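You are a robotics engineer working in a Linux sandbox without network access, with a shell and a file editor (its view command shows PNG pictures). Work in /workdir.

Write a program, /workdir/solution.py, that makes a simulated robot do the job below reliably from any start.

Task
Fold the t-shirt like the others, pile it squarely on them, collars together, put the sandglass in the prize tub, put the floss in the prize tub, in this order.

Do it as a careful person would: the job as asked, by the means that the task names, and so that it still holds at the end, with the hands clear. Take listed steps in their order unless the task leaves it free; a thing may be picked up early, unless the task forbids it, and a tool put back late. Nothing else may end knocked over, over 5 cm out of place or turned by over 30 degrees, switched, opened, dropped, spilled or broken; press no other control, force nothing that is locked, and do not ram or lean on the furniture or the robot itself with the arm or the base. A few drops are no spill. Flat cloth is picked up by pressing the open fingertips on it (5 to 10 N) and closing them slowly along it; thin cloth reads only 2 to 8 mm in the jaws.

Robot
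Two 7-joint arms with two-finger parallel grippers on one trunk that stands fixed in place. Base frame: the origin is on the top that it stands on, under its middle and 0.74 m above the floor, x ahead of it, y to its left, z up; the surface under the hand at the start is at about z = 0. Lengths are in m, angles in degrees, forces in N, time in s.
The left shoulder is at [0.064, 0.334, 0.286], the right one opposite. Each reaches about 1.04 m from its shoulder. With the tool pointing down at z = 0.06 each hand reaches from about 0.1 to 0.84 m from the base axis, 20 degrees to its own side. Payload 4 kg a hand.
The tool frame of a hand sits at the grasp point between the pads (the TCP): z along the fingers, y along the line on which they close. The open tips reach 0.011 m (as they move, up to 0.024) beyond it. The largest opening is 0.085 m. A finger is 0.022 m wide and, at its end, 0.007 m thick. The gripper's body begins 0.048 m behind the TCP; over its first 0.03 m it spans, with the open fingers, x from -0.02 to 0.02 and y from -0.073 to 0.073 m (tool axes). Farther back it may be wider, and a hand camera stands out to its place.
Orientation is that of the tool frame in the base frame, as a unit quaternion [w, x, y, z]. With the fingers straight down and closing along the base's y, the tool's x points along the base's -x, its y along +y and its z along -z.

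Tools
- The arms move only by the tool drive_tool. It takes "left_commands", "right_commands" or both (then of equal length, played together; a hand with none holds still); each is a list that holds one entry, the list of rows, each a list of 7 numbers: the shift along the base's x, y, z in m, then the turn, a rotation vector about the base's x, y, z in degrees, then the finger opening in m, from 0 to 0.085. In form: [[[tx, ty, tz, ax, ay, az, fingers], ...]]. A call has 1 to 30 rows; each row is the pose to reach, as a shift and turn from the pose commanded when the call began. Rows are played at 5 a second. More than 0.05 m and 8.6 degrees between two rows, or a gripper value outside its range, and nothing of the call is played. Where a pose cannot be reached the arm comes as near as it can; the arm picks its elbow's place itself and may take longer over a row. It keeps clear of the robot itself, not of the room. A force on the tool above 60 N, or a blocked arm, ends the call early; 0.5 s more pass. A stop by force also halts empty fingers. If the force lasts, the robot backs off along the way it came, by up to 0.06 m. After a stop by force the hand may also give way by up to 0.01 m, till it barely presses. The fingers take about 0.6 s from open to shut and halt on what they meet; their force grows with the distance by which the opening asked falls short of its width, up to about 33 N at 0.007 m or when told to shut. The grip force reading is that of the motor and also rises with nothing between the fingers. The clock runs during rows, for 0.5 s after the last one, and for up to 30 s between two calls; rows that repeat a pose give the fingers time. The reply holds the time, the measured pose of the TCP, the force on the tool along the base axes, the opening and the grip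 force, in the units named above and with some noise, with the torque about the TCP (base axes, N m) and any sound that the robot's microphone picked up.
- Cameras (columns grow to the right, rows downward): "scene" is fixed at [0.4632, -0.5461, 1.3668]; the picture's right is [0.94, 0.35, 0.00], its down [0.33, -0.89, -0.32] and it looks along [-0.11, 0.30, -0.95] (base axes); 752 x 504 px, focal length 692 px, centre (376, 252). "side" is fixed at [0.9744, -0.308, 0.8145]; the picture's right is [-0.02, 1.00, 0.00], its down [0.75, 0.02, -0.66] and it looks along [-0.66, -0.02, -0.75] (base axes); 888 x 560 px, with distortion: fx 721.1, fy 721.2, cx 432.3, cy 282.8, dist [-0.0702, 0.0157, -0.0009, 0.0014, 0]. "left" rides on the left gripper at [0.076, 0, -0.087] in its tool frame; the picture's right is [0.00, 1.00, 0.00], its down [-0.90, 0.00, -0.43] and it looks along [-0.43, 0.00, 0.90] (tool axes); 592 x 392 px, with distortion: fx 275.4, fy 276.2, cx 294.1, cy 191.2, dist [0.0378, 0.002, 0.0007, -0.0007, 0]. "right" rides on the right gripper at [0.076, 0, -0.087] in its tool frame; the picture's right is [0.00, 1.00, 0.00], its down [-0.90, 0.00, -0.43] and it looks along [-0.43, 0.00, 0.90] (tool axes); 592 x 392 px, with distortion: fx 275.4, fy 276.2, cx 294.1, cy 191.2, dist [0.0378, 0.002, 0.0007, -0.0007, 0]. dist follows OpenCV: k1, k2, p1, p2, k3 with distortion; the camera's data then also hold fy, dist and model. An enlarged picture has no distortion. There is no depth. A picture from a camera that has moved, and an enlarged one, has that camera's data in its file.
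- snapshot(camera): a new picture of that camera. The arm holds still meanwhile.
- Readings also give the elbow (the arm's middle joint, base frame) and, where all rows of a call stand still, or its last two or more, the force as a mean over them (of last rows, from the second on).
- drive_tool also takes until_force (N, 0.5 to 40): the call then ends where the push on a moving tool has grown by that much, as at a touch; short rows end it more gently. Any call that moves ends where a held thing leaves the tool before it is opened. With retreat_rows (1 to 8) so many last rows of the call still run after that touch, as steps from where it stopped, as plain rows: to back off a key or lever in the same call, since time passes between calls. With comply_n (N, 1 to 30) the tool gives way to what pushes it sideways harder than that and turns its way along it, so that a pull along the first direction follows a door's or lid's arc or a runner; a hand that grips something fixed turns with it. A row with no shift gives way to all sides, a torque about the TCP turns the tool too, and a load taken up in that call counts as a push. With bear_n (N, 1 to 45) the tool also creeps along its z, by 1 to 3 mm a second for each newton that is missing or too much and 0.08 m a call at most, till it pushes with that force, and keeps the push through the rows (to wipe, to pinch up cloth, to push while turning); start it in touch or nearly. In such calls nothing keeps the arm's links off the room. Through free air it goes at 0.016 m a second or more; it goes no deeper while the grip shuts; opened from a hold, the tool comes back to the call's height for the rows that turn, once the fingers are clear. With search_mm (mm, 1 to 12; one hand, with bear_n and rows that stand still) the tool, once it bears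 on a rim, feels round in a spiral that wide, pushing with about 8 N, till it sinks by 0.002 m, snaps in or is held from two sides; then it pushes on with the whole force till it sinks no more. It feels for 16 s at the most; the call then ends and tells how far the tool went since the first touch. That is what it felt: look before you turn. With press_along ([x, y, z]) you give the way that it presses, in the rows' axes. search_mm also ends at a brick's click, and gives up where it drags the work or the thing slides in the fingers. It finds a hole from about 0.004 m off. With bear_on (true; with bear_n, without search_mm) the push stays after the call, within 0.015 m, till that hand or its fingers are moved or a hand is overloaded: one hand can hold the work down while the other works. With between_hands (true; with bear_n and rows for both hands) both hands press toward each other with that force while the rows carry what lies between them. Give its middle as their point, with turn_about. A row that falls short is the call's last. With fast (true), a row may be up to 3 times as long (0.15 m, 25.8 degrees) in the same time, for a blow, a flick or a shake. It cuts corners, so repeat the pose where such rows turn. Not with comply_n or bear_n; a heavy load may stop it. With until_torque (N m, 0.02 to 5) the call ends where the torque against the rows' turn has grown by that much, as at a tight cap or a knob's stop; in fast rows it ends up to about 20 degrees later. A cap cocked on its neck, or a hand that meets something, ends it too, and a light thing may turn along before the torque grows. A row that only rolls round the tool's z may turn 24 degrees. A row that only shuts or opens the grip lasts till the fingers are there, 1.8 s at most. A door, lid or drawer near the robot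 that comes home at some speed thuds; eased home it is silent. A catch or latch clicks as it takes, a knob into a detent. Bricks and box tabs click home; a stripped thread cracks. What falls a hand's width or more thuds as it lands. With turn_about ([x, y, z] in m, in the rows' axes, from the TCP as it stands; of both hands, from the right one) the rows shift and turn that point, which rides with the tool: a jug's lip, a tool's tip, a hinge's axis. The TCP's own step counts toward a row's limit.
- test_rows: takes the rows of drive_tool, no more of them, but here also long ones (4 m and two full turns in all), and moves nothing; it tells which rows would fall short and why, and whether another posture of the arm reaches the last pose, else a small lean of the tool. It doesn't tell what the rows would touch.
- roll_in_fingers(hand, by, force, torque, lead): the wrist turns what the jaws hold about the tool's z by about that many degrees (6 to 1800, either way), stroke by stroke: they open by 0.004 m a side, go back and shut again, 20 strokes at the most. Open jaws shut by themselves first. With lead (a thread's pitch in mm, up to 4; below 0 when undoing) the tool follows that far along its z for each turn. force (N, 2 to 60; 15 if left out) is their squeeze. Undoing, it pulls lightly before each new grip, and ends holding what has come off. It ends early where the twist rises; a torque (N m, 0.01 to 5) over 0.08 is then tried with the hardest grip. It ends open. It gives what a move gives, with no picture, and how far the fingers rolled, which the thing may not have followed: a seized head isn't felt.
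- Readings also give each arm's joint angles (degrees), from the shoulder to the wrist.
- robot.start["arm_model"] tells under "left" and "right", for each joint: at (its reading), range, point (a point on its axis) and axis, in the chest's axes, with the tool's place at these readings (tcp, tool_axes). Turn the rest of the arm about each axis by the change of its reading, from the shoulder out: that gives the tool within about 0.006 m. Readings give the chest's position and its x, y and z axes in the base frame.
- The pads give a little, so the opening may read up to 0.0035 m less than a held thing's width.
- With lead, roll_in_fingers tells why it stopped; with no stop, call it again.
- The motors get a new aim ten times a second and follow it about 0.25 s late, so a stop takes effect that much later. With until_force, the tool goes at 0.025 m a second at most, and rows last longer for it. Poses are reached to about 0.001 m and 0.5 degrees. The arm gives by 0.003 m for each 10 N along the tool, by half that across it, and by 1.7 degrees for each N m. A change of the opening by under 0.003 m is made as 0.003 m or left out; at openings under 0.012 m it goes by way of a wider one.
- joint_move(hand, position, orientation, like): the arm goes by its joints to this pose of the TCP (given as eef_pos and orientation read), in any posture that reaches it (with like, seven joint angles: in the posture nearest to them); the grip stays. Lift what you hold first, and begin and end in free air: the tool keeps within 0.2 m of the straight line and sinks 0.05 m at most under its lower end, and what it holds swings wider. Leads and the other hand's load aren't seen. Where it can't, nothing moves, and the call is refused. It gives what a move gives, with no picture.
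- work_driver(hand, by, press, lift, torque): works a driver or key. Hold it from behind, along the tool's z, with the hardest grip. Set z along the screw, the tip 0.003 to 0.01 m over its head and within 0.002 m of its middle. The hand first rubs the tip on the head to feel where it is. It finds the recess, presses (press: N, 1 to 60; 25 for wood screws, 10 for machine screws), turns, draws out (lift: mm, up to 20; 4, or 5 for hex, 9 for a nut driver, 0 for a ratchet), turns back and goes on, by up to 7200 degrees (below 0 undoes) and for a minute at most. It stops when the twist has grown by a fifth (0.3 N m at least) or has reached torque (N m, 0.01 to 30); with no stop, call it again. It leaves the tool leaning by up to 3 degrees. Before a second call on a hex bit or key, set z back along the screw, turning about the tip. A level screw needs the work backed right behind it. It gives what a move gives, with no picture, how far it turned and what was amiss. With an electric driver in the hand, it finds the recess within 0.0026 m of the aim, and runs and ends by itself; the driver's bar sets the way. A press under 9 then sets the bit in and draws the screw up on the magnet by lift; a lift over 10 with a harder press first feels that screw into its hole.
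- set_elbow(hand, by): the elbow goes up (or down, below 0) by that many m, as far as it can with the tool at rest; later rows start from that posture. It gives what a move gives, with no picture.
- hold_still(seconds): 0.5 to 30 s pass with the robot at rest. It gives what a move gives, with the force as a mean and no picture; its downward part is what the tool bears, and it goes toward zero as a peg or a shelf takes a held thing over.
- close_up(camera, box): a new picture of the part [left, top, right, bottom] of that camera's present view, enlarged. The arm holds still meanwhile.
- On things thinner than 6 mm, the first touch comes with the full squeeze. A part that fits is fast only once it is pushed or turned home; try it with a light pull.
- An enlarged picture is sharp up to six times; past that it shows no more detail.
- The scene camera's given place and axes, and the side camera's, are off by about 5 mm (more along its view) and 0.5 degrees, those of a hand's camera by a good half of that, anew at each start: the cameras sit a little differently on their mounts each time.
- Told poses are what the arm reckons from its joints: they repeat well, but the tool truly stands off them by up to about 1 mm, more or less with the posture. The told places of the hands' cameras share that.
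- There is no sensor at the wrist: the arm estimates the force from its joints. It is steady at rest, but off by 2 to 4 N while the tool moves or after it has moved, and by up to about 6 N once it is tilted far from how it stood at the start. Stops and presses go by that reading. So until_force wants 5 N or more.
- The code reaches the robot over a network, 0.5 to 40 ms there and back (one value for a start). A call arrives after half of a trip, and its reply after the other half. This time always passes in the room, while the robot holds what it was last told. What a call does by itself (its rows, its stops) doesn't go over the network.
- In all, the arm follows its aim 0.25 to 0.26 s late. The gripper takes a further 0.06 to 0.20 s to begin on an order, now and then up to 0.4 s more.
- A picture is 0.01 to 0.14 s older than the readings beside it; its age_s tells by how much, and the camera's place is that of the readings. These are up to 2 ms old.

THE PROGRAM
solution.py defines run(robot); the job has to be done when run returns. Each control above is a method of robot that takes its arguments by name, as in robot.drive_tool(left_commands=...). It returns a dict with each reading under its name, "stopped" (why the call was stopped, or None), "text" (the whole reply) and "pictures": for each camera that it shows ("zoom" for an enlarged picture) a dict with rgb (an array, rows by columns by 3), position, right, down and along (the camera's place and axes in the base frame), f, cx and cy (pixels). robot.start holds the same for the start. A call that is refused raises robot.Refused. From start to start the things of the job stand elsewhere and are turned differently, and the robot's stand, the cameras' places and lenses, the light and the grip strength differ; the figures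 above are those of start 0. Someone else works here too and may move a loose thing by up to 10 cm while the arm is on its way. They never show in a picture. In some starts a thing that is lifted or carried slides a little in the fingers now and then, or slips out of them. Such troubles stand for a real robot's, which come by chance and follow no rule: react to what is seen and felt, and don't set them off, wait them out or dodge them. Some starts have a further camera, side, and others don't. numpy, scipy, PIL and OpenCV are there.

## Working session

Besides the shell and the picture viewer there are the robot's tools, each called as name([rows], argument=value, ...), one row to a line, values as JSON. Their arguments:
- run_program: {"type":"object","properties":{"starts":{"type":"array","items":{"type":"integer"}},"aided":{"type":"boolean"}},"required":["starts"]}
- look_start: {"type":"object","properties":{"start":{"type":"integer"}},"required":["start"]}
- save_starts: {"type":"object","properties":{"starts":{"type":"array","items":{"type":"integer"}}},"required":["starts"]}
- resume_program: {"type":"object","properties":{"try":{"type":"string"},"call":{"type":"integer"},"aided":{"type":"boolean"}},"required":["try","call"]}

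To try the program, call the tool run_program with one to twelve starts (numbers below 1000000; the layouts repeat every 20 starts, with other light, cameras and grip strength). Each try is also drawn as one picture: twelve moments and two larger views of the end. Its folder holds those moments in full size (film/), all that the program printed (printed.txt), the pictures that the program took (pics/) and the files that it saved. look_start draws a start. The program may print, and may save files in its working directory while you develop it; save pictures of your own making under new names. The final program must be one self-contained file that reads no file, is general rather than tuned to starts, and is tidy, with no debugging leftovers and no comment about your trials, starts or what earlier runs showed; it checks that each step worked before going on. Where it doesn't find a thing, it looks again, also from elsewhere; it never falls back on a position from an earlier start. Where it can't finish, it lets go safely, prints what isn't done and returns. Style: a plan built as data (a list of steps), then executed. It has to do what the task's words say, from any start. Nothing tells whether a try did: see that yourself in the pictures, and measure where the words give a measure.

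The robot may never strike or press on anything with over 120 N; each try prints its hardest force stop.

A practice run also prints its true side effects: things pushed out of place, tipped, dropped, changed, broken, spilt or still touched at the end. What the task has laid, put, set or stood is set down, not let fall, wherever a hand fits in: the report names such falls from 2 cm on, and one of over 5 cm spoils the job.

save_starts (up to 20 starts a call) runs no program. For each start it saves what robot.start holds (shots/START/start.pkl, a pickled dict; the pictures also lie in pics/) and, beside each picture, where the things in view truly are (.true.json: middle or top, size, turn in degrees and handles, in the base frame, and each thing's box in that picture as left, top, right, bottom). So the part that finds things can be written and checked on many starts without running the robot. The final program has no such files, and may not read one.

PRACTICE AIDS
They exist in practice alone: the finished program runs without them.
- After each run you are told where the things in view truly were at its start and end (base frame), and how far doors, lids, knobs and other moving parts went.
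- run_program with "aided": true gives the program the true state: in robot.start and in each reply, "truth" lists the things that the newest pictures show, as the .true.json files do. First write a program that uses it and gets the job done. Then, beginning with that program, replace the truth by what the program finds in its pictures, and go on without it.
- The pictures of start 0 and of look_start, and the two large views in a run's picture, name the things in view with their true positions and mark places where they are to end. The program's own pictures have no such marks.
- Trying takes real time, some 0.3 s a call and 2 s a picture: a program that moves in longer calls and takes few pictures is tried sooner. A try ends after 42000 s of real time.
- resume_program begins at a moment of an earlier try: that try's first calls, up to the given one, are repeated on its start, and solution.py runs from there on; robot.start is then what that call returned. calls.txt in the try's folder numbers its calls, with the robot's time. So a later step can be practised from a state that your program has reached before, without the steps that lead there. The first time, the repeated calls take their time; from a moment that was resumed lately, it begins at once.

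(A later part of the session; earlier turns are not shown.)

```bash
cd /workdir && cat dev/job.py
```

```text
# ---------------------------------------------------------------- handling cloth

HOVER = 0.16            # the height at which empty hands come over their work
SWEEP = 0.035           # how far the fingers smooth an edge that they have laid down
QUARTER = 1
CAMERAS_APART = {"left": 270.0, "right": 90.0}      # yaws that let the hands work side by side
SIGNS = {"tub": (green, 0.002), "sandglass": (purple, 0.00012), "floss": (blue, 0.00012)}    # colour, least area
PLACES = np.array(list(itertools.product(np.arange(0.14, 0.72, 0.015), np.arange(-0.39, 0.4, 0.015))))


@dataclass
class Prize:
    """A small thing: how high it stands, and where it goes in the tub, from the tub's middle."""
    height: float
    spot: tuple
    neighbour: str


PRIZES = {"sandglass": Prize(0.07, (0.026, 0.017), "floss"), "floss": Prize(0.042, (0.02, 0.008), "sandglass")}
FLOOR, RIM = 0.006, 0.037       # the heights of the tub's and the tray's floors, and of the tub's rim


@dataclass
class Sling:
    """Cloth in one or two hands: a frame between them, and each hand's offset and yaw in that frame."""
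    frame: Frame
    offset: dict
    yaw: dict

    @staticmethod
    def of(grips, frame):
        return Sling(frame, {hand: frame.local(grip.xy) for hand, grip in grips.items()},
                     {hand: grip.yaw - frame.angle for hand, grip in grips.items()})

    def path(self, *stops, z=ON_CLOTH):
        """The legs through some stops (frame, height, outward lean, longest step); a repeated stop is a pause."""
        now, legs = np.r_[self.frame.origin, z, self.frame.angle, 0.0], []
        for frame, z, lean, step in stops:
            goal = np.r_[frame.origin, z, frame.angle, lean]
            count = math.ceil(max(norm((goal - now)[:3]) / step, abs(goal[3] - now[3]) / 12, 1))
            for p in np.linspace(now, goal, count + 1)[1:]:
                legs.append({hand: easy(hand, at(Frame(p[:2], p[3]).world(offset), p[2]), p[3] + self.yaw[hand], lean=p[4])
                             for hand, offset in self.offset.items()})
            now = goal
        return legs

    def laying(self, centre, target, depth, z=ON_CLOTH):
        """The legs that hang cloth up over its centre and draw it down until the hands stand at the target."""
        start, first = self.frame, target.ahead(depth + 0.045)
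        lift = Frame(start.origin + 0.3 * (centre - start.origin), start.angle)
        high = Frame((centre + first.origin) / 2, start.angle + 0.4 * (target.angle - start.angle))
        hanging, down = (first, depth + 0.05, 0, 0.05), (target, 0.031, 0, 0.04)
        return self.path((lift, max(z, 0.17), 0, 0.06), (high, depth + 0.055, 0, 0.07), hanging, hanging, hanging,
                         (target.ahead(0.06), 0.072, 0, 0.06), down, down, z=z)


@dataclass
class Lay:
    """A way to lay the shirt: with these pinches, so that the start frame between them becomes the target."""
    cost: float
    grips: dict
    start: Frame
    target: Frame


def pair_frame(grips, left_side=1):
    """The frame between two hands' pinches that has the left hand on the given side of its x."""
    left, right = (grips[hand].xy for hand in HANDS)
    return Frame((left + right) / 2, 90 + wrap(heading(left - right) - 90) - 90 * left_side)


def grip_effort(grips):
    """How awkward it is to reach some pinches, and more so with the left hand to the right of the other."""
    points = {hand: grip.xy for hand, grip in grips.items()}
    crossing = max(points["right"][1] - points["left"][1], 0) if len(points) == 2 else 0
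    return effort(TABLE, [(2.0, ON_CLOTH, points)]) + 0.6 * crossing


def laying_stations(held, depth):
    return [(0.5, 0.03, held), (0.8, depth + 0.05, {hand: np.add(xy, (depth + 0.04, 0)) for hand, xy in held.items()})]


def drape(span, depth, width):
    """The room that hanging cloth takes when it is drawn down onto the table."""
    return mirrored([(-0.02, span / 2 + 0.03), (0.7 * depth, width / 2), (depth, min(0.12, width / 2))])


class Job:
    """The robot's knowledge of the table and the skills that the plan's steps call."""

    def __init__(self, robot):
        self.arms = Arms(robot)
        self.eyes = Eyes(robot, self.arms)
        self.room = self.pile = self.shirt = None
        self.places = {}

    # ---- the table

    def survey(self):
        """Finds the things on the table and the free room between them."""
        for x, spread in ((0.49, 0.22), (0.4, 0.2), (0.56, 0.32)):
            pictures = self.eyes.look_with_both(x, spread)
            rgb, seen = top_view(pictures)
            edge = far_edge(rgb, seen)
            seen &= painted(rectangle(0.1, edge + 0.05, -0.7, 0.7))
            things = {name: blobs(colour(rgb) & seen, least) for name, (colour, least) in SIGNS.items()}
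            piles = [mask for mask, _ in folded_shirts(rgb, seen)]
            if all(things.values()) and (piles or self.pile):
                break
        else:
            raise Trouble("not everything on the table can be found")
        self.places.update({name: points_of(found[0]).mean(0) for name, found in things.items()})
        if self.pile is None:
            self.measure_pile(max((points_of(mask).mean(0) for mask in piles), key=lambda xy: xy[1]))
        loose = blobs(orange(rgb) & seen & ~self.pile.zone(0.04), 0.002)
        self.places["shirt"] = points_of(loose[0]).mean(0) if loose else self.pile.frame.origin
        taken = (self.pile.zone(0.015) | things["tub"][0] | grown(things["sandglass"][0] | things["floss"][0], 0.03)
                 | painted(rectangle(edge + 0.015, 0.85, -0.75, 0.75)) | painted(rectangle(0.0, 0.07, -0.75, 0.75)))
        for hand in HANDS:
            taken |= painted(SHOULDER[hand][:2] + 0.06 * toward(np.arange(0, 360, 30)))
        self.room = distance_to(taken) - distance_to(~taken)

    def measure_pile(self, xy):
        """Measures the pile from straight above; the first time a fingertip also feels how high it is."""
        for height in (0.5, 0.6, 0.55, 0.62):
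            picture = self.eyes.look(xy, height, ["left"])
            found = folded_shirts(*top_view([picture], 0.05))
            if found:
                mask, tooth = min(found, key=lambda shirt: norm(points_of(shirt[0]).mean(0) - xy))
                xy = points_of(mask).mean(0)
                if norm(xy - picture["position"][:2]) < 0.06:
                    break
        if not found:
            raise Trouble("the pile is not in view")
        top, eye = self.pile.top if self.pile else self.feel_height("left", xy), picture["position"]
        outline, mark = (eye[:2] + (points - eye[:2]) * (eye[2] - top) / (eye[2] - 0.05)
                         for points in (contour_of(mask), points_of(tooth)))
        frame, length, width = enclosing_box(outline)
        frame.angle = wrap(frame.angle + 180 * (frame.local(mark).mean(0)[0] < 0))
        self.pile = Pile(frame, length, width, top)

    def feel_height(self, hand, xy):
        above = easy(hand, at(xy, 0.135), 180.0, 0.0)
        if not (self.arms.travel({hand: above}) and self.touch_down(hand, 0.035, 0.003)):
            raise Trouble("the pile's height cannot be felt")
        top = self.arms.position(hand)[2] - TIP
        self.arms.move({hand: above}, fast=True)
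        return top

    def see_cloth(self, z=0.005):
        """Looks at the loose shirt, from further places as long as it is not wholly in view."""
        xy, pictures = self.places["shirt"], []
        for _ in range(4):
            xy = np.clip(xy, (0.28, -0.45), (0.6, 0.45))
            pictures.append(self.eyes.look(xy, 0.63))
            rgb, seen = top_view(pictures, z)
            found = blobs(orange(rgb) & seen & ~self.pile.zone(0.01), 0.01)
            found = [blob for blob in found if area_of(blob & ~self.pile.zone(0.06)) > 0.003]
            if not found:
                raise Spoiled("the shirt is not where it was left")
            cloth = Cloth(found[0])
            cut = cloth.contour[sample(distance_to(~seen), cloth.contour) < 0.004]
            if not len(cut):
                break
            xy = (cut[np.argmax(norm(cut - xy))] + cloth.centre) / 2
        self.places["shirt"] = (cloth.points.min(0) + cloth.points.max(0)) / 2
        return cloth

    def find_places(self, footprint, stations, angles):
        """For each angle the frame in which a footprint has room and the stations are easy to reach, with its cost."""
        points = np.vstack([outline_points(footprint, 0.03), inner_points(footprint, 0.05)])
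        for angle in angles:
            room = sample(self.room, Frame(PLACES[:, None], angle).world(points)).min(1)
            cost = 2 * np.maximum(0.025 - room, 0) + 0.15 * np.maximum(0.08 - room, 0) + 5e-5 * abs(wrap(angle, 90))
            likely = np.argsort(cost)[:400]
            cost = cost[likely] + effort(Frame(PLACES[likely], angle), stations)
            yield cost.min(), Frame(PLACES[likely[np.argmin(cost)]], angle)

    def has_room(self, grips):
        return all(sample(self.room, grip.xy[None])[0] > 0.025 for grip in grips)

    # ---- taking cloth up and laying it down

    def ready_for(self, grips, legs):
        """Brings the hands over their pinches; tells if these and the path after them are in reach."""
        above, down = ({hand: grip.pose(hand, z) for hand, grip in grips.items()} for z in (HOVER, ON_CLOTH))
        return self.arms.travel({hand: rest_pose(hand) for hand in HANDS} | above) and self.arms.reaches(down, *legs)

    def pinch(self, grips, level=0.0):
        """Presses the open fingertips on the cloth and closes them slowly along it."""
        z = level + ON_CLOTH
        self.arms.move(*({hand: grip.pose(hand, height) for hand, grip in grips.items()} for height in (z + 0.03, z)),
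                       fast=True)
        closing = [{hand: grip.pose(hand, z, share) + np.r_[0.0006, 0.0006, np.zeros(5)] * (-1) ** k
                    for hand, grip in grips.items()} for k, share in enumerate((0.75, 0.5, 0.3, 0.0, 0.0))]
        self.arms.move({hand: aim() for hand in grips} | {"rows": 2}, *closing, bear_n=7)
        self.arms.laden.update({hand: True for hand in grips})
        if len(self.holders()) < len(grips):
            self.release(grips)
            raise Trouble("the fingers missed the cloth")

    def holders(self):
        return [hand for hand in HANDS if self.arms.laden[hand] and self.arms.opening(hand) > 0.0012]

    def release(self, hands, opening=0.03, sweep=(0.0, 0.0), rise=0.0):
        """Opens the hands and lifts them; a sweep before that smooths a pinched edge out."""
        ends = {hand: self.arms.pose[hand][:3] + at(sweep, rise) for hand in hands}
        clear = {hand: easy(hand, end + (0.12 - rise) * UP, self.arms.pose[hand][3]) for hand, end in ends.items()}
        swept = [{hand: aim(end) for hand, end in ends.items()} | {"step": 0.015 + rise / 2}] if any(sweep) else []
        self.arms.move({hand: aim(grip=opening) for hand in hands}, *swept, clear, fast=True)
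        self.arms.laden.update({hand: False for hand in hands})

    def carry(self, legs):
        """Moves held cloth; if that fails, what is still held is laid down in the open."""
        hands = self.holders()
        if not self.arms.move(*legs, fast=True) or self.holders() != hands:
            self.lay_aside()
            raise Spoiled("the shirt slipped or the arms were held up")

    def lay_aside(self):
        keeper = self.holders()[:1]
        free = [hand for hand in HANDS if self.arms.laden[hand] and hand not in keeper]
        if free:
            self.release(free)
            self.arms.travel({hand: rest_pose(hand) for hand in free})
        for hand in keeper:
            pose = self.arms.pose[hand].copy()
            for _, target in sorted(self.strand_places(hand), key=lambda place: place[0]):
                sling = Sling.of({hand: Grip(pose[:2], pose[3])}, Frame(pose[:2], target.angle))
                legs = sling.laying(pose[:2], target, 0.49, pose[2])
                if self.arms.reaches(*legs) and self.arms.move(*legs, fast=True):
                    self.release(keeper)
                    return

    def lay(self, cloth, options, depth):
        """Lays the shirt in the easiest of some ways that is in reach; gives where the hands let go."""
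        for option in sorted(options, key=lambda option: option.cost)[:8]:
            start, target = option.start, option.target
            ends = {hand: target.world(start.local(grip.xy)) for hand, grip in option.grips.items()}
            grips = {hand: replace(grip, yaw=best_yaw(hand, grip.yaw, [(grip.xy, 0), (ends[hand], target.angle - start.angle)]))
                     for hand, grip in option.grips.items()}
            legs = Sling.of(grips, start).laying(cloth.centre, target, depth)
            if self.ready_for(grips, legs):
                self.pinch(grips)
                self.carry(legs)
                by_edge = any(grip.tilt for grip in grips.values())
                self.release(grips, 0.024 if by_edge else 0.04, -SWEEP * by_edge * toward(target.angle))
                self.places["shirt"] = target.world((depth / 2 - 0.02, 0.0))
                return list(ends.values())
        return None

    # ---- spreading

    def strand_places(self, hand):
        stations = laying_stations({hand: (0.0, 0.0)}, 0.49) + [(0.5, 0.03, {hand: (0, 0), OTHER[hand]: (0.46, 0)})]
        return self.find_places(drape(0.02, 0.5, 0.2), stations, -90 * SIDE[hand] + np.arange(-70, 71, 10))

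    def lay_by_tip(self, cloth, away_from):
        """Hangs the shirt from its farthest tip and draws it out; the end that trails is then a true corner."""
        tips, options = cloth.contour[::3], []
        for hand in HANDS:
            merit = (norm(tips - away_from) - 2 * np.maximum(0.05 - sample(self.room, tips), 0)
                     - 3 * strain(hand, at(tips, ON_CLOTH)) - 0.01 * np.abs(tips[:, 1] - SHOULDER[hand][1]))
            grip = cloth.tip_grip(tips[np.argmax(merit)])
            places = sorted(self.strand_places(hand), key=lambda place: place[0])[:4]
            options += [Lay(0.3 * cost - merit.max(), {hand: grip},
                            Frame(grip.xy, target.angle + wrap(grip.yaw - target.angle)), target) for cost, target in places]
        return self.lay(cloth, options, 0.49)

    def lay_by_corners(self, cloth, corners):
        """Hangs the shirt from two of its tips and draws it down toward the robot."""
        grips = [cloth.tip_grip(corner) for corner in corners]
        if not self.has_room(grips):
            return None
        span = norm(grips[0].xy - grips[1].xy)
        stations = laying_stations({hand: (0.0, SIDE[hand] * span / 2) for hand in HANDS}, 0.33)
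        stations.append((0.7, 0.03, {hand: (0.29, SIDE[hand] * 0.15) for hand in HANDS}))
        places = sorted(self.find_places(drape(span, 0.33, 0.38), stations, range(-50, 51, 10)), key=lambda place: place[0])
        orders = [dict(zip(hands, grips)) for hands in itertools.permutations(HANDS)]
< truncated lines 281-285 >
...or else turned a quarter toward that."""
        grips = cloth.hem_grips(frame)
        if not self.has_room(grips):
            return None
        half, options = norm(grips[0].xy - grips[1].xy) / 2, []
        face_down, other = (dict(zip(hands, grips[::-1 if self.face_up(cloth, frame) else 1]))
                            for hands in itertools.permutations(HANDS))
        for taken, side, final in ((face_down, 1, True), (other, QUARTER, False)):
            held = {hand: (BITE, side * SIDE[hand] * half) for hand in HANDS}
            if final:
                footprint, stations, angles = ROOM_TO_FOLD, FOLD_STATIONS, range(-40, 41, 5)
            else:
                footprint, stations = SHIRT, [(1.0, 0.03, {hand: held[OTHER[hand]] for hand in HANDS})]
                angles = np.array([0, 10, 170, 180]) - 90 * side
            places = self.find_places(footprint, laying_stations(held, 0.41) + stations, angles)
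            options += [Lay(cost + grip_effort(taken) + 0.15 * (not final), taken, pair_frame(taken, side), target.ahead(BITE))
                        for cost, target in sorted(places, key=lambda place: place[0])[:4]]
        return self.lay(cloth, options, 0.41)

    @staticmethod
    def face_up(cloth, frame):
        chest = painted(frame.world(rectangle(0.17, 0.27, -0.08, 0.08)))
        return area_of(cloth.print & chest) > 0.0005

    def spread(self):
        """Unfolds the shirt corner by corner until it lies flat and face down with its hem toward the robot."""
        self.survey()
        done, ends = [None, None], None
        for _ in range(16):
            cloth = self.see_cloth()
            whole = cloth.match(BODY, SHIRT)
            flat = whole.cover > 0.985 and whole.stray < 0.012 and cloth.hem_error(whole.frame) < 0.014
            if (flat and not self.face_up(cloth, whole.frame) and abs(whole.frame.angle) < 50
                    and effort(whole.frame, FOLD_STATIONS) < 0.12):
                self.shirt = whole.frame
                return
            anchor, ends = cloth.tip_near(ends[0]) if done[-1] == "tip" else cloth.centre, None
            for how, lay, handle in self.next_lays(cloth, whole, flat, anchor, done):
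                ends = lay(cloth, handle)
                if ends:
                    done.append(how)
                    break
            else:
                raise Trouble("no way to lay the shirt is in reach")
        raise Trouble("the shirt does not come to lie flat")

    def next_lays(self, cloth, whole, flat, anchor, done):
        """The lays that suit the cloth's shape, the most advanced first: (name, skill, what it takes hold of)."""
        shapes = [whole] + [cloth.match(outline, outline)
                            for outline in (LAID_BY_SLEEVES, LAID_ASKEW, LAID_ASKEW * (1, -1)) if 0.5 < whole.cover < 0.9]
        hem = min((shape.frame for shape in shapes[:2]), key=cloth.hem_error)
        if cloth.hem_error(hem) < 0.02 and whole.cover > 0.65 and (flat or done[-1] != "hem") and done[-4:] != ["hem"] * 4:
            yield "hem", self.lay_by_hem, hem
        best = max(shapes, key=lambda shape: shape.fit)
        if best.fit > 0.68 and done[-1] != "tip" and done[-2:] != ["sleeves"] * 2:
            yield "sleeves", self.lay_by_corners, [cloth.tip_near(tip) for tip in best.frame.world(SLEEVE_TIPS)]
        farthest = cloth.contour[np.argmax(norm(cloth.contour - anchor))]
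        if done[-1] == "tip" and norm(farthest - anchor) > 0.43:
            yield "ends", self.lay_by_corners, [anchor, farthest]
        yield "tip", self.lay_by_tip, anchor

    # ---- folding

    def see_shirt(self, core, whole, z, least_cover=0.93, most_stray=0.04):
        """Looks at the shirt, which must have the given outline, and updates its frame."""
        cloth = self.see_cloth(z)
        match = cloth.match(core, whole, self.shirt.angle + np.arange(-24, 25, 6))
        if match.cover < least_cover or match.stray > most_stray:
            raise Spoiled("the shirt has not the shape that it should have by now")
        self.shirt = match.frame
        return cloth

    def fold_over(self, starts, ends, yaws, inward, end_height):
        """Lays an edge over from the start points to the end points, in the shirt's frame, with the cloth hanging plumb."""
        inward, grips, legs = self.shirt.angle + inward, {}, []
        for hand, xy in starts.items():
            xy = self.shirt.world(xy)
            grips[hand] = edge_grip(xy, inward, within_wrist(hand, xy, self.shirt.angle + yaws[hand]))
        ways = {hand: self.shirt.world(xy) - BITE * toward(inward) - grips[hand].xy for hand, xy in ends.items()}
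        count = 2 * max(3, round(max(map(norm, ways.values())) / 0.05))
        for share in np.linspace(0, 1, count + 1)[np.r_[1:count + 1, count]]:
            low, rise = ON_CLOTH + (end_height - ON_CLOTH) * share, 0.88 * min(share, 1 - share)
            legs.append({hand: easy(hand, at(grip.xy + ways[hand] * share, low + rise * norm(ways[hand])), grip.yaw)
                         for hand, grip in grips.items()})
        if not self.ready_for(grips, legs):
            raise Spoiled("the fold is out of reach")
        self.pinch(grips)
        self.carry(legs)
        self.release(grips, 0.024, SWEEP * toward(inward))

    def fold_side(self, side, done):
        """Folds one side with its sleeve onto the back; the sides that are done lie folded already."""
        cloth = self.see_shirt(folded(BODY, done), folded(SHIRT, done), 0.005)
        local = self.shirt.local(cloth.contour)
        sleeve = local[(local[:, 0] > 0.29) & (local[:, 0] < 0.32)]
        tip = sleeve[np.argmax(sleeve @ (0.1, side))]
        near, far = HANDS if side < 0 else HANDS[::-1]
        starts = {near: (0.018, cloth.extent(self.shirt, 1, side, (0.01, 0.035))), far: tip - (0.0, 0.004 * side)}
        ends = {hand: (a, 2 * side * (HALF_WIDTH - 0.006) - b) for hand, (a, b) in starts.items()}
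        self.fold_over(starts, ends, {near: 180, far: 180}, -90 * side, 0.036)

    def fold_half(self):
        """Folds the collar end over onto the hem, which brings the front of the shirt on top."""
        strip = folded(BODY, (-1, 1))
        cloth = self.see_shirt(strip, strip, 0.01)
        lines = {hand: SIDE[hand] * HAND_SPREAD for hand in HANDS}
        starts = {hand: (cloth.extent(self.shirt, 0, 1, (b, b + 0.01 * SIDE[hand])), b) for hand, b in lines.items()}
        ends = {hand: (cloth.extent(self.shirt, 0, -1, (b - 0.01, b + 0.01)) + 0.005, b) for hand, b in lines.items()}
        self.fold_over(starts, ends, CAMERAS_APART, 180, 0.038)
        self.places["shirt"] = self.shirt.world((0.1, 0.0))

    def pile_up(self):
        """Lifts the folded shirt by its collar end and draws it down onto the pile, fold first."""
        self.measure_pile(self.pile.frame.origin)
        cloth = self.see_shirt(PACKET, PACKET, 0.015, 0.9, 0.06)
        if area_of(cloth.print) < 0.003:
            raise Spoiled("the print does not show on the folded shirt")
        frame, bite, grips = self.shirt, 0.036, {}
        for hand in HANDS:
            b = SIDE[hand] * HAND_SPREAD
            edge = frame.world((cloth.extent(frame, 0, -1, (b - 0.01, b + 0.01)), b))
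            grips[hand] = edge_grip(edge, frame.angle, frame.angle + CAMERAS_APART[hand], bite)
        start, end, top = frame.ahead(bite), self.pile.frame.ahead(-0.094), self.pile.top
        over, down = (end.ahead(0.225), top + 0.275, 0, 0.05), (end, top + 0.037, 25, 0.03)
        legs = Sling.of(grips, start).path(
            (start.ahead(0.045), 0.13, 0, 0.05), (start.ahead(0.155), 0.25, 0, 0.05),
            (start.ahead(0.165), top + 0.275, 0, 0.05), over, over, over,
            (end.ahead(0.215), top + 0.216, 0, 0.03), (end.ahead(0.06), top + 0.086, 15, 0.03), down, down)
        if not self.ready_for(grips, legs):
            raise Trouble("the way to the pile is out of reach")
        self.pinch(grips)
        self.carry(legs)
        self.release(HANDS, 0.03, -0.02 * toward(end.angle), 0.1)
        self.check_pile()

    def check_pile(self):
        picture = self.eyes.look(self.pile.frame.origin, 0.52, ["left"])
        rgb, seen = top_view([picture], self.pile.top + 0.012)
        found = blobs(orange(rgb) & seen & self.pile.zone(0.15), 0.015)
        if not found:
            raise Spoiled("the pile is not in view")
        cloth = Cloth(found[0])
        if area_of(cloth.mask & ~self.pile.zone(0.025)) > 0.0004 or area_of(cloth.print) < 0.003:
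            raise Spoiled("the shirt does not lie squarely on the pile")

    # ---- the prizes

    def sign_of(self, name, picture, z, near):
        """The points of a thing's colour in a picture, taken at the height z, or None."""
        rgb, seen = top_view([picture], z)
        colour, least = SIGNS[name]
        found = blobs(colour(rgb) & seen & (distance_to(painted(near + rectangle(0, RES, 0, RES))) < 0.2), least / 2)
        if not found:
            return None
        close = grown(found[0], 0.055)
        return np.vstack([points_of(blob) for blob in found if (blob & close).any()])

    def find(self, name, z, hand="right"):
        """Brings the camera straight over a thing; gives its box, with the picture."""
        for attempt in range(6):
            picture = self.eyes.look(self.places[name], z + 0.26, [hand])
            points = self.sign_of(name, picture, z, self.places[name])
            if points is None:
                self.survey()
                continue
            frame, length, width = enclosing_box(points)
            off, self.places[name] = norm(frame.origin - self.places[name]), frame.origin
            if off < 0.015:
                return frame, length, width, picture
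        raise Trouble(f"the {name} cannot be found")

    def still_at(self, name, hand, z, frame, length, width):
        """Whether a thing, seen from where the hand is now, still lies in its box."""
        points = self.sign_of(name, self.eyes.picture(hand, NEAR_BOX), z, frame.origin)
        if points is None:
            return False
        inside = (np.abs(frame.local(points)) < (length / 2 + 0.008, width / 2 + 0.008)).all(1)
        return inside.mean() > (0.9 if name == "tub" else 0.4)

    def touch_down(self, hand, z, step):
        """Lowers a hand to a height or until it meets something; tells if it met something."""
        self.arms.move({hand: aim(at(self.arms.pose[hand], z)), "step": step}, until_force=6)
        return bool(self.arms.last["stopped"])

    def grasp(self, name, hand):
        """Takes a prize across its narrow side; gives its height and the height of the TCP over its foot."""
        prize = PRIZES[name]
        frame, length, width, picture = self.find(name, FLOOR + prize.height, hand)
        slim = length > 1.45 * width
        standing = slim == (name == "floss")
        height = prize.height if standing else 0.022
        if not standing:
            frame, length, width = enclosing_box(self.sign_of(name, picture, height, frame.origin))
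        neighbour = self.sign_of(prize.neighbour, picture, RIM, frame.origin)
        way = frame.angle if slim or not standing or neighbour is None else heading(neighbour.mean(0) - frame.origin)
        level = FLOOR + max(height - 0.01, 0.024)
        hover = easy(hand, at(frame.origin, FLOOR + height + 0.06), best_yaw(hand, way, [(frame.origin, 0)]), OPEN)
        if not self.arms.travel({hand: hover}):
            raise Trouble(f"the hand does not get to the {name}")
        if not self.still_at(name, hand, FLOOR + height, frame, length, width):
            raise Trouble(f"the {name} has moved")
        self.arms.move({hand: aim(at(frame.origin, FLOOR + height + 0.035), grip=min(width + 0.026, OPEN))})
        if self.touch_down(hand, level, 0.005) and self.arms.position(hand)[2] > level + 0.008:
            self.release([hand], OPEN)
            raise Trouble(f"the fingers met something on their way to the {name}")
        shut = max(width - 0.012, 0.0)
        self.arms.move({hand: aim(grip=shut), "rows": 2})
        self.arms.laden[hand] = True
        if self.arms.opening(hand) < shut + 0.003:
            self.release([hand], width + 0.026)
            raise Trouble(f"the fingers missed the {name}")
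        return self.arms.position(hand)[2] - FLOOR

    def check_held(self, name, hand):
        if self.arms.opening(hand) < self.arms.pose[hand][6] + 0.003:
            self.release([hand], 0.05)
            raise Trouble(f"the {name} slipped from the fingers")

    def in_tub(self, name, tub, picture):
        points = self.sign_of(name, picture, RIM, tub.origin)
        return points is not None and (np.abs(tub.local(points.mean(0))) < (0.052, 0.048)).all()

    def spot_in_tub(self, name, tub, picture):
        """The prize's spot in that quarter of the tub which is farthest from the other prize."""
        prize = PRIZES[name]
        spots = tub.world(np.array(list(itertools.product((1, -1), repeat=2))) * prize.spot)
        if not self.in_tub(prize.neighbour, tub, picture):
            return spots[np.argmin(spots[:, 0])]
        other = self.sign_of(prize.neighbour, picture, RIM, tub.origin)
        return spots[np.argmax(norm(spots[:, None] - other).min(1))]

    def put_in_tub(self, name):
        """Sets a prize down in the tub and makes sure that it is there."""
        hand = "right"
        tub, length, width, picture = self.find("tub", RIM, hand)
        if self.in_tub(name, tub, picture):
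            return
        spot = tub.local(self.spot_in_tub(name, tub, picture))
        hang = self.grasp(name, hand)
        high = RIM + PRIZES["sandglass"].height + hang
        self.arms.move({hand: aim(at(self.arms.pose[hand], high))})
        for _ in range(3):
            self.check_held(name, hand)
            xy = tub.world(spot)
            self.arms.move({hand: easy(hand, at(xy, high), best_yaw(hand, tub.angle, [(xy, 0)]))})
            self.check_held(name, hand)
            if self.still_at("tub", hand, RIM, tub, length, width):
                break
            moved, length, width, _ = self.find("tub", RIM, hand)
            tub = Frame(moved.origin, tub.angle + wrap(moved.angle - tub.angle, 180))
        self.arms.move({hand: aim(at(self.arms.pose[hand], RIM + hang + 0.015))})
        self.check_held(name, hand)
        self.touch_down(hand, FLOOR + hang - 0.005, 0.003)
        self.release([hand], self.arms.opening(hand) + 0.012)
        self.places[name] = tub.world(spot)
        tub, _, _, picture = self.find("tub", RIM, hand)
        if not self.in_tub(name, tub, picture):
            raise Trouble(f"the {name} is not in the tub")

    def stand_clear(self):
        """Lets go of whatever is held, low over the table, and takes the hands away."""
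        for hand in HANDS:
            if self.arms.laden[hand]:
                self.touch_down(hand, 0.035, 0.005)
                self.release([hand], 0.05)
        self.arms.travel({hand: rest_pose(hand) for hand in HANDS})
```

```bash
cd /workdir && sed -n 272,292p dev/job.py; cat dev/see.py dev/plan.py dev/trace.py dev/dbg.py
```

```text
        """Hangs the shirt from two of its tips and draws it down toward the robot."""
        grips = [cloth.tip_grip(corner) for corner in corners]
        if not self.has_room(grips):
            return None
        span = norm(grips[0].xy - grips[1].xy)
        stations = laying_stations({hand: (0.0, SIDE[hand] * span / 2) for hand in HANDS}, 0.33)
        stations.append((0.7, 0.03, {hand: (0.29, SIDE[hand] * 0.15) for hand in HANDS}))
        places = sorted(self.find_places(drape(span, 0.33, 0.38), stations, range(-50, 51, 10)), key=lambda place: place[0])
        orders = [dict(zip(hands, grips)) for hands in itertools.permutations(HANDS)]
        return self.lay(cloth, [Lay(cost + grip_effort(taken), taken, pair_frame(taken), target)
                                for taken in orders for cost, target in places[:4]], 0.33)

    def lay_by_hem(self, cloth, frame):
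        """Lays the shirt from its hem's corners: ready to fold, or else turned a quarter toward that."""
        grips = cloth.hem_grips(frame)
        if not self.has_room(grips):
            return None
        half, options = norm(grips[0].xy - grips[1].xy) / 2, []
        face_down, other = (dict(zip(hands, grips[::-1 if self.face_up(cloth, frame) else 1]))
                            for hands in itertools.permutations(HANDS))
        for taken, side, final in ((face_down, 1, True), (other, QUARTER, False)):
# ---------------------------------------------------------------- top views
# A top view is the table seen from straight above: rows run along x, columns along y.

RES = 0.001
MAP_CORNER, MAP_SHAPE = np.array([0.0, -0.75]), (850, 1500)
CLEAR_BOX = [106, 0, 482, 234]      # the part of a hand camera's picture that open fingers leave free
NEAR_BOX = [106, 40, 482, 340]      # the part that shows what lies under the fingers


def to_cell(xy):
    return (np.asarray(xy)[..., :2] - MAP_CORNER) / RES


def to_table(cell):
    return np.asarray(cell) * RES + MAP_CORNER


def sample(image, xy, order=0):
    return ndimage.map_coordinates(image, np.moveaxis(to_cell(xy), -1, 0), order=order, mode="nearest")


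def painted(polygon):
    mask = np.zeros(MAP_SHAPE, np.uint8)
    cv2.fillPoly(mask, [np.round(to_cell(polygon)[:, ::-1]).astype(np.int32)], 1)
    return mask > 0


def distance_to(mask):
    return cv2.distanceTransform((~mask).astype(np.uint8), cv2.DIST_L2, 5) * RES


def points_of(mask):
    return to_table(np.argwhere(mask))


def area_of(mask):
    return np.count_nonzero(mask) * RES ** 2


def contour_of(mask):
    contours = cv2.findContours(mask.astype(np.uint8), cv2.RETR_EXTERNAL, cv2.CHAIN_APPROX_NONE)[0]
    return to_table(max(contours, key=cv2.contourArea)[:, 0, ::-1])


def blobs(mask, least_area):
    """The connected parts of a mask, largest first."""
    count, labels, stats, _ = cv2.connectedComponentsWithStats(mask.astype(np.uint8))
    order = sorted(range(1, count), key=lambda k: -stats[k, cv2.CC_STAT_AREA])
    return [labels == k for k in order if stats[k, cv2.CC_STAT_AREA] * RES ** 2 >= least_area]


def enclosing_box(points):
    """The least rectangle round some points: its frame, x along the long side, and its two sides."""
    (x, y), (a, b), angle = cv2.minAreaRect(np.asarray(points, np.float32) * 1000)
    return Frame(np.array([x, y]) / 1000, angle if a >= b else angle + 90), max(a, b) / 1000, min(a, b) / 1000


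def top_view(pictures, z=0.0):
    """Maps enlarged pictures onto the level z; gives colours and where they are known. Earlier pictures win."""
    rgb, seen = np.zeros(MAP_SHAPE + (3,), np.uint8), np.zeros(MAP_SHAPE, bool)
    for p in pictures:
        lens = np.array([[p["f"], 0, p["cx"]], [0, p["f"], p["cy"]], [0, 0, 1]])
        plane = np.column_stack([[0, RES, 0], [RES, 0, 0], at(MAP_CORNER, z) - p["position"]])
        warp = lens @ np.array([p["right"], p["down"], p["along"]]) @ plane
        layer, inside = (cv2.warpPerspective(image, warp, MAP_SHAPE[::-1], flags=cv2.INTER_LINEAR | cv2.WARP_INVERSE_MAP)
                         for image in (p["rgb"], np.full(p["rgb"].shape[:2], 255, np.uint8)))
        new = (inside == 255) & ~seen
        rgb[new], seen = layer[new], seen | new
    return rgb, seen


def filled(mask):
    return painted(contour_of(mask))


def grown(mask, margin):
    return distance_to(mask) <= margin


def hues(rgb):
    """The logarithms of red over green and of blue over green."""
    r, g, b = cv2.split(np.log(cv2.GaussianBlur(rgb, (0, 0), 1.0).astype(np.float32) + 4))
    return r - g, b - g


def table_colour(rgb):
    """The colour of the commonest hue in a picture."""
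    red, blue_ = hues(rgb)
    counts, reds, blues = np.histogram2d(red.ravel(), blue_.ravel(), 40, [[-0.6, 0.2], [-0.3, 0.5]])
    i, j = np.unravel_index(np.argmax(ndimage.gaussian_filter(counts, 1.0)), counts.shape)
    return np.median(rgb[np.hypot(red - reds[i] - 0.01, blue_ - blues[j] - 0.01) < 0.07], 0)


# These tests take pictures that are balanced so that the table looks grey.

def orange(rgb):
    red, blue_ = hues(rgb)
    return (red > 0.26) & (red - blue_ > 0.6)


def green(rgb):
    red, blue_ = hues(rgb)
    return (red < -0.1) & (blue_ < -0.14)


def purple(rgb):
    red, blue_ = hues(rgb)
    return (red > 0.2) & (blue_ > 0.22)


def blue(rgb):
    red, blue_ = hues(rgb)
    return (red < -0.17) & (blue_ > 0.2)


def far_edge(rgb, seen):
    """Where the grey of the table ends, along x."""
    middle = seen & painted(rectangle(0.4, 0.85, -0.4, 0.4))
    red, blue_ = hues(rgb)
    grey = middle & (np.abs(red - blue_) < 0.13)
    rows = np.flatnonzero(grey.sum(1) > 0.45 * np.maximum(middle.sum(1), 100))
    return rows.max() * RES + MAP_CORNER[0] if len(rows) else 0.6


def print_on(mask, cloth):
    """The white print: the largest hole in a patch of cloth."""
    holes = blobs(mask & ~cloth, 0.0008)
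    return holes[0] if holes else np.zeros(MAP_SHAPE, bool)


# ---------------------------------------------------------------- the plan

@dataclass
class Step:
    what: str
    skill: object
    arguments: tuple = ()
    tries: int = 4


PLAN = [
    Step("spread the t-shirt face down", Job.spread, tries=8),
    Step("fold in its right side", Job.fold_side, (-1, ())),
    Step("fold in its left side", Job.fold_side, (1, (-1,))),
    Step("fold it in half", Job.fold_half),
    Step("lay it on the pile", Job.pile_up),
    Step("put the sandglass in the prize tub", Job.put_in_tub, ("sandglass",), tries=6),
    Step("put the floss in the prize tub", Job.put_in_tub, ("floss",), tries=6),
]


def run(robot):
    """Works through the plan; a step that fails is tried again, and a spoiled shirt starts the plan anew."""
    job, index, failures = Job(robot), 0, [0] * len(PLAN)
    while index < len(PLAN):
        step = PLAN[index]
        try:
            step.skill(job, *step.arguments)
            index += 1
        except (Trouble, robot.Refused) as trouble:
            print(f"{step.what}: {trouble}")
            failures[index] += 1
            job.stand_clear()
            if failures[index] >= step.tries:
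                print("Not done:", "; ".join(rest.what for rest in PLAN[index:]))
                return
            if isinstance(trouble, Spoiled):
                index = 0
    job.stand_clear()

def _wrap(cls,name,pre=False):
    f=getattr(cls,name)
    def g(self,*a,**k):
        arms=getattr(self,'arms',self)
        short=lambda v: np.round(v,3).tolist() if isinstance(v,np.ndarray) and v.size<9 else ({x:short(y) for x,y in v.items()} if isinstance(v,dict) else ([short(x) for x in v] if isinstance(v,(list,tuple)) else (round(float(v),3) if isinstance(v,float) else ((short(v.origin),short(float(v.angle))) if isinstance(v,Frame) else ((short(v.frame),short(v.cover),short(v.stray)) if isinstance(v,Match) else (short(v.xy),short(float(v.yaw))) if isinstance(v,Grip) else (v if isinstance(v,(str,int,bool)) or v is None else type(v).__name__))))))
        if pre: LOG('>>',name,short(a))
        r=f(self,*a,**k)
        if isinstance(arms,Arms): P('  <'+name+' '+str(short(r))[:150],arms.last)
        else: LOG('  <'+name,short(r))
        return r
    setattr(cls,name,g)
for n in 'survey measure_pile lay_by_tip lay_by_corners lay_by_hem pinch fold_side fold_half fold_over pile_up check_pile lay_aside put_in_tub grasp find stand_clear'.split(): _wrap(Job,n,True)
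for n in 'carry release touch_down still_at feel_height ready_for'.split(): _wrap(Job,n)
for n in 'repose'.split(): _wrap(Arms,n,True)
_wrap(Cloth,'match')
_re=Arms.raise_elbow
def _raise(self,hand):
    a=self.last; _re(self,hand)
    if self.last is not a: LOG('  elbow',hand,a[hand+'_joint angles'],a['clock'],'->',self.last[hand+'_joint angles'],self.last['clock'])
Arms.raise_elbow=_raise
_mv=Arms.move
def _move(self,*a,**k):
    r=_mv(self,*a,**k)
    if not r: LOG('  SHORT',self.last['stopped'],[l for l in self.last.get('text','').split('\n') if 'short' in l or 'reach' in l])
    return r
Arms.move=_move
_mp=Job.measure_pile
def _m(self,xy):
    _mp(self,xy); LOG('  pile',self.pile)
Job.measure_pile=_m
_pic=Eyes.picture
_N=[0]
def _p(self,hand,box=CLEAR_BOX):
    r=_pic(self,hand,box); _N[0]+=1; LOG('  pic',_N[0],hand,np.round(r['position'],3)); return r
Eyes.picture=_p
_print=print
def print(*a): LOG('!!',*a); _print(*a)

CAP=420
_see=Job.see_cloth
def _s(self,z=0.005):
    if self.arms.last['clock']>CAP and self.shirt is None or self.arms.last['clock']>CAP+150: raise Trouble('time cap')
    return _see(self,z)
Job.see_cloth=_s
_rc=Arms.reaches
def _r(self,*legs):
    tr=self.robot.test_rows; said=[]
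    class R:
        Refused=self.robot.Refused
        def test_rows(_,**k):
            try: x=tr(**k)
            except R.Refused as e: said.append('refused '+str(e)); raise
            said.append(x['text']); return x
    rb=self.robot; self.robot=R()
    try: ok=_rc(self,*legs)
    finally: self.robot=rb
    if not ok: LOG('  UNREACH',said[0][:330].replace('\n',' '))
    return ok
Arms.reaches=_r
_la=Sling.laying
def _l(self,centre,target,depth,z=ON_CLOTH):
    LOG('  laying',np.round(self.frame.origin,3),round(self.frame.angle),'->',np.round(target.origin,3),round(target.angle),{h:(np.round(self.offset[h],3).tolist(),round(self.yaw[h])) for h in self.offset})
    return _la(self,centre,target,depth,z)
Sling.laying=_l
_nl=Job.next_lays
def _n(self,cloth,whole,flat,anchor,done):
    LOG('  state cover %.3f stray %.3f hem %.3f flat %s up %s'%(whole.cover,whole.stray,cloth.hem_error(whole.frame),flat,self.face_up(cloth,whole.frame)))
    for x in _nl(self,cloth,whole,flat,anchor,done):
        LOG('>> try',x[0]); yield x
Job.next_lays=_n
_rel=Job.release
def _rl(self,hands,*a,**k):
    LOG('  held',[self.arms.opening(h) for h in hands]); return _rel(self,hands,*a,**k)
Job.release=_rl

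import os, json, time
T0 = time.time()
START=int(os.getcwd().split('start')[-1].split('_')[0]) if 'start' in os.getcwd() else -1
RUN=int(os.path.basename(os.getcwd())[:3]) if 'start' in os.getcwd() else -1
def truth(r,name):
    for t in r.get('truth',[]):
        if t['name']==name and 'centre' in t: return t
def LOG(*a):
    with open('log.txt','a') as f: f.write(' '.join(map(str,a))+'\n')
def P(m,r,tr=False):
    s=truth(r,'orange t-shirt')
    LOG(m,'real',round(time.time()-T0),'clk',r.get('clock'),r['stopped'],*[(h[0],r.get(h+'_eef_pos'),r.get(h+'_ft_force'),r.get(h+'_opening'),[round(j) for j in r[h+'_joint angles']]) for h in HANDS if h+'_opening' in r],
      (s.get('own_corners'),s.get('neck'),s.get('lies_open'),s.get('top_z')) if s and tr else '')
```

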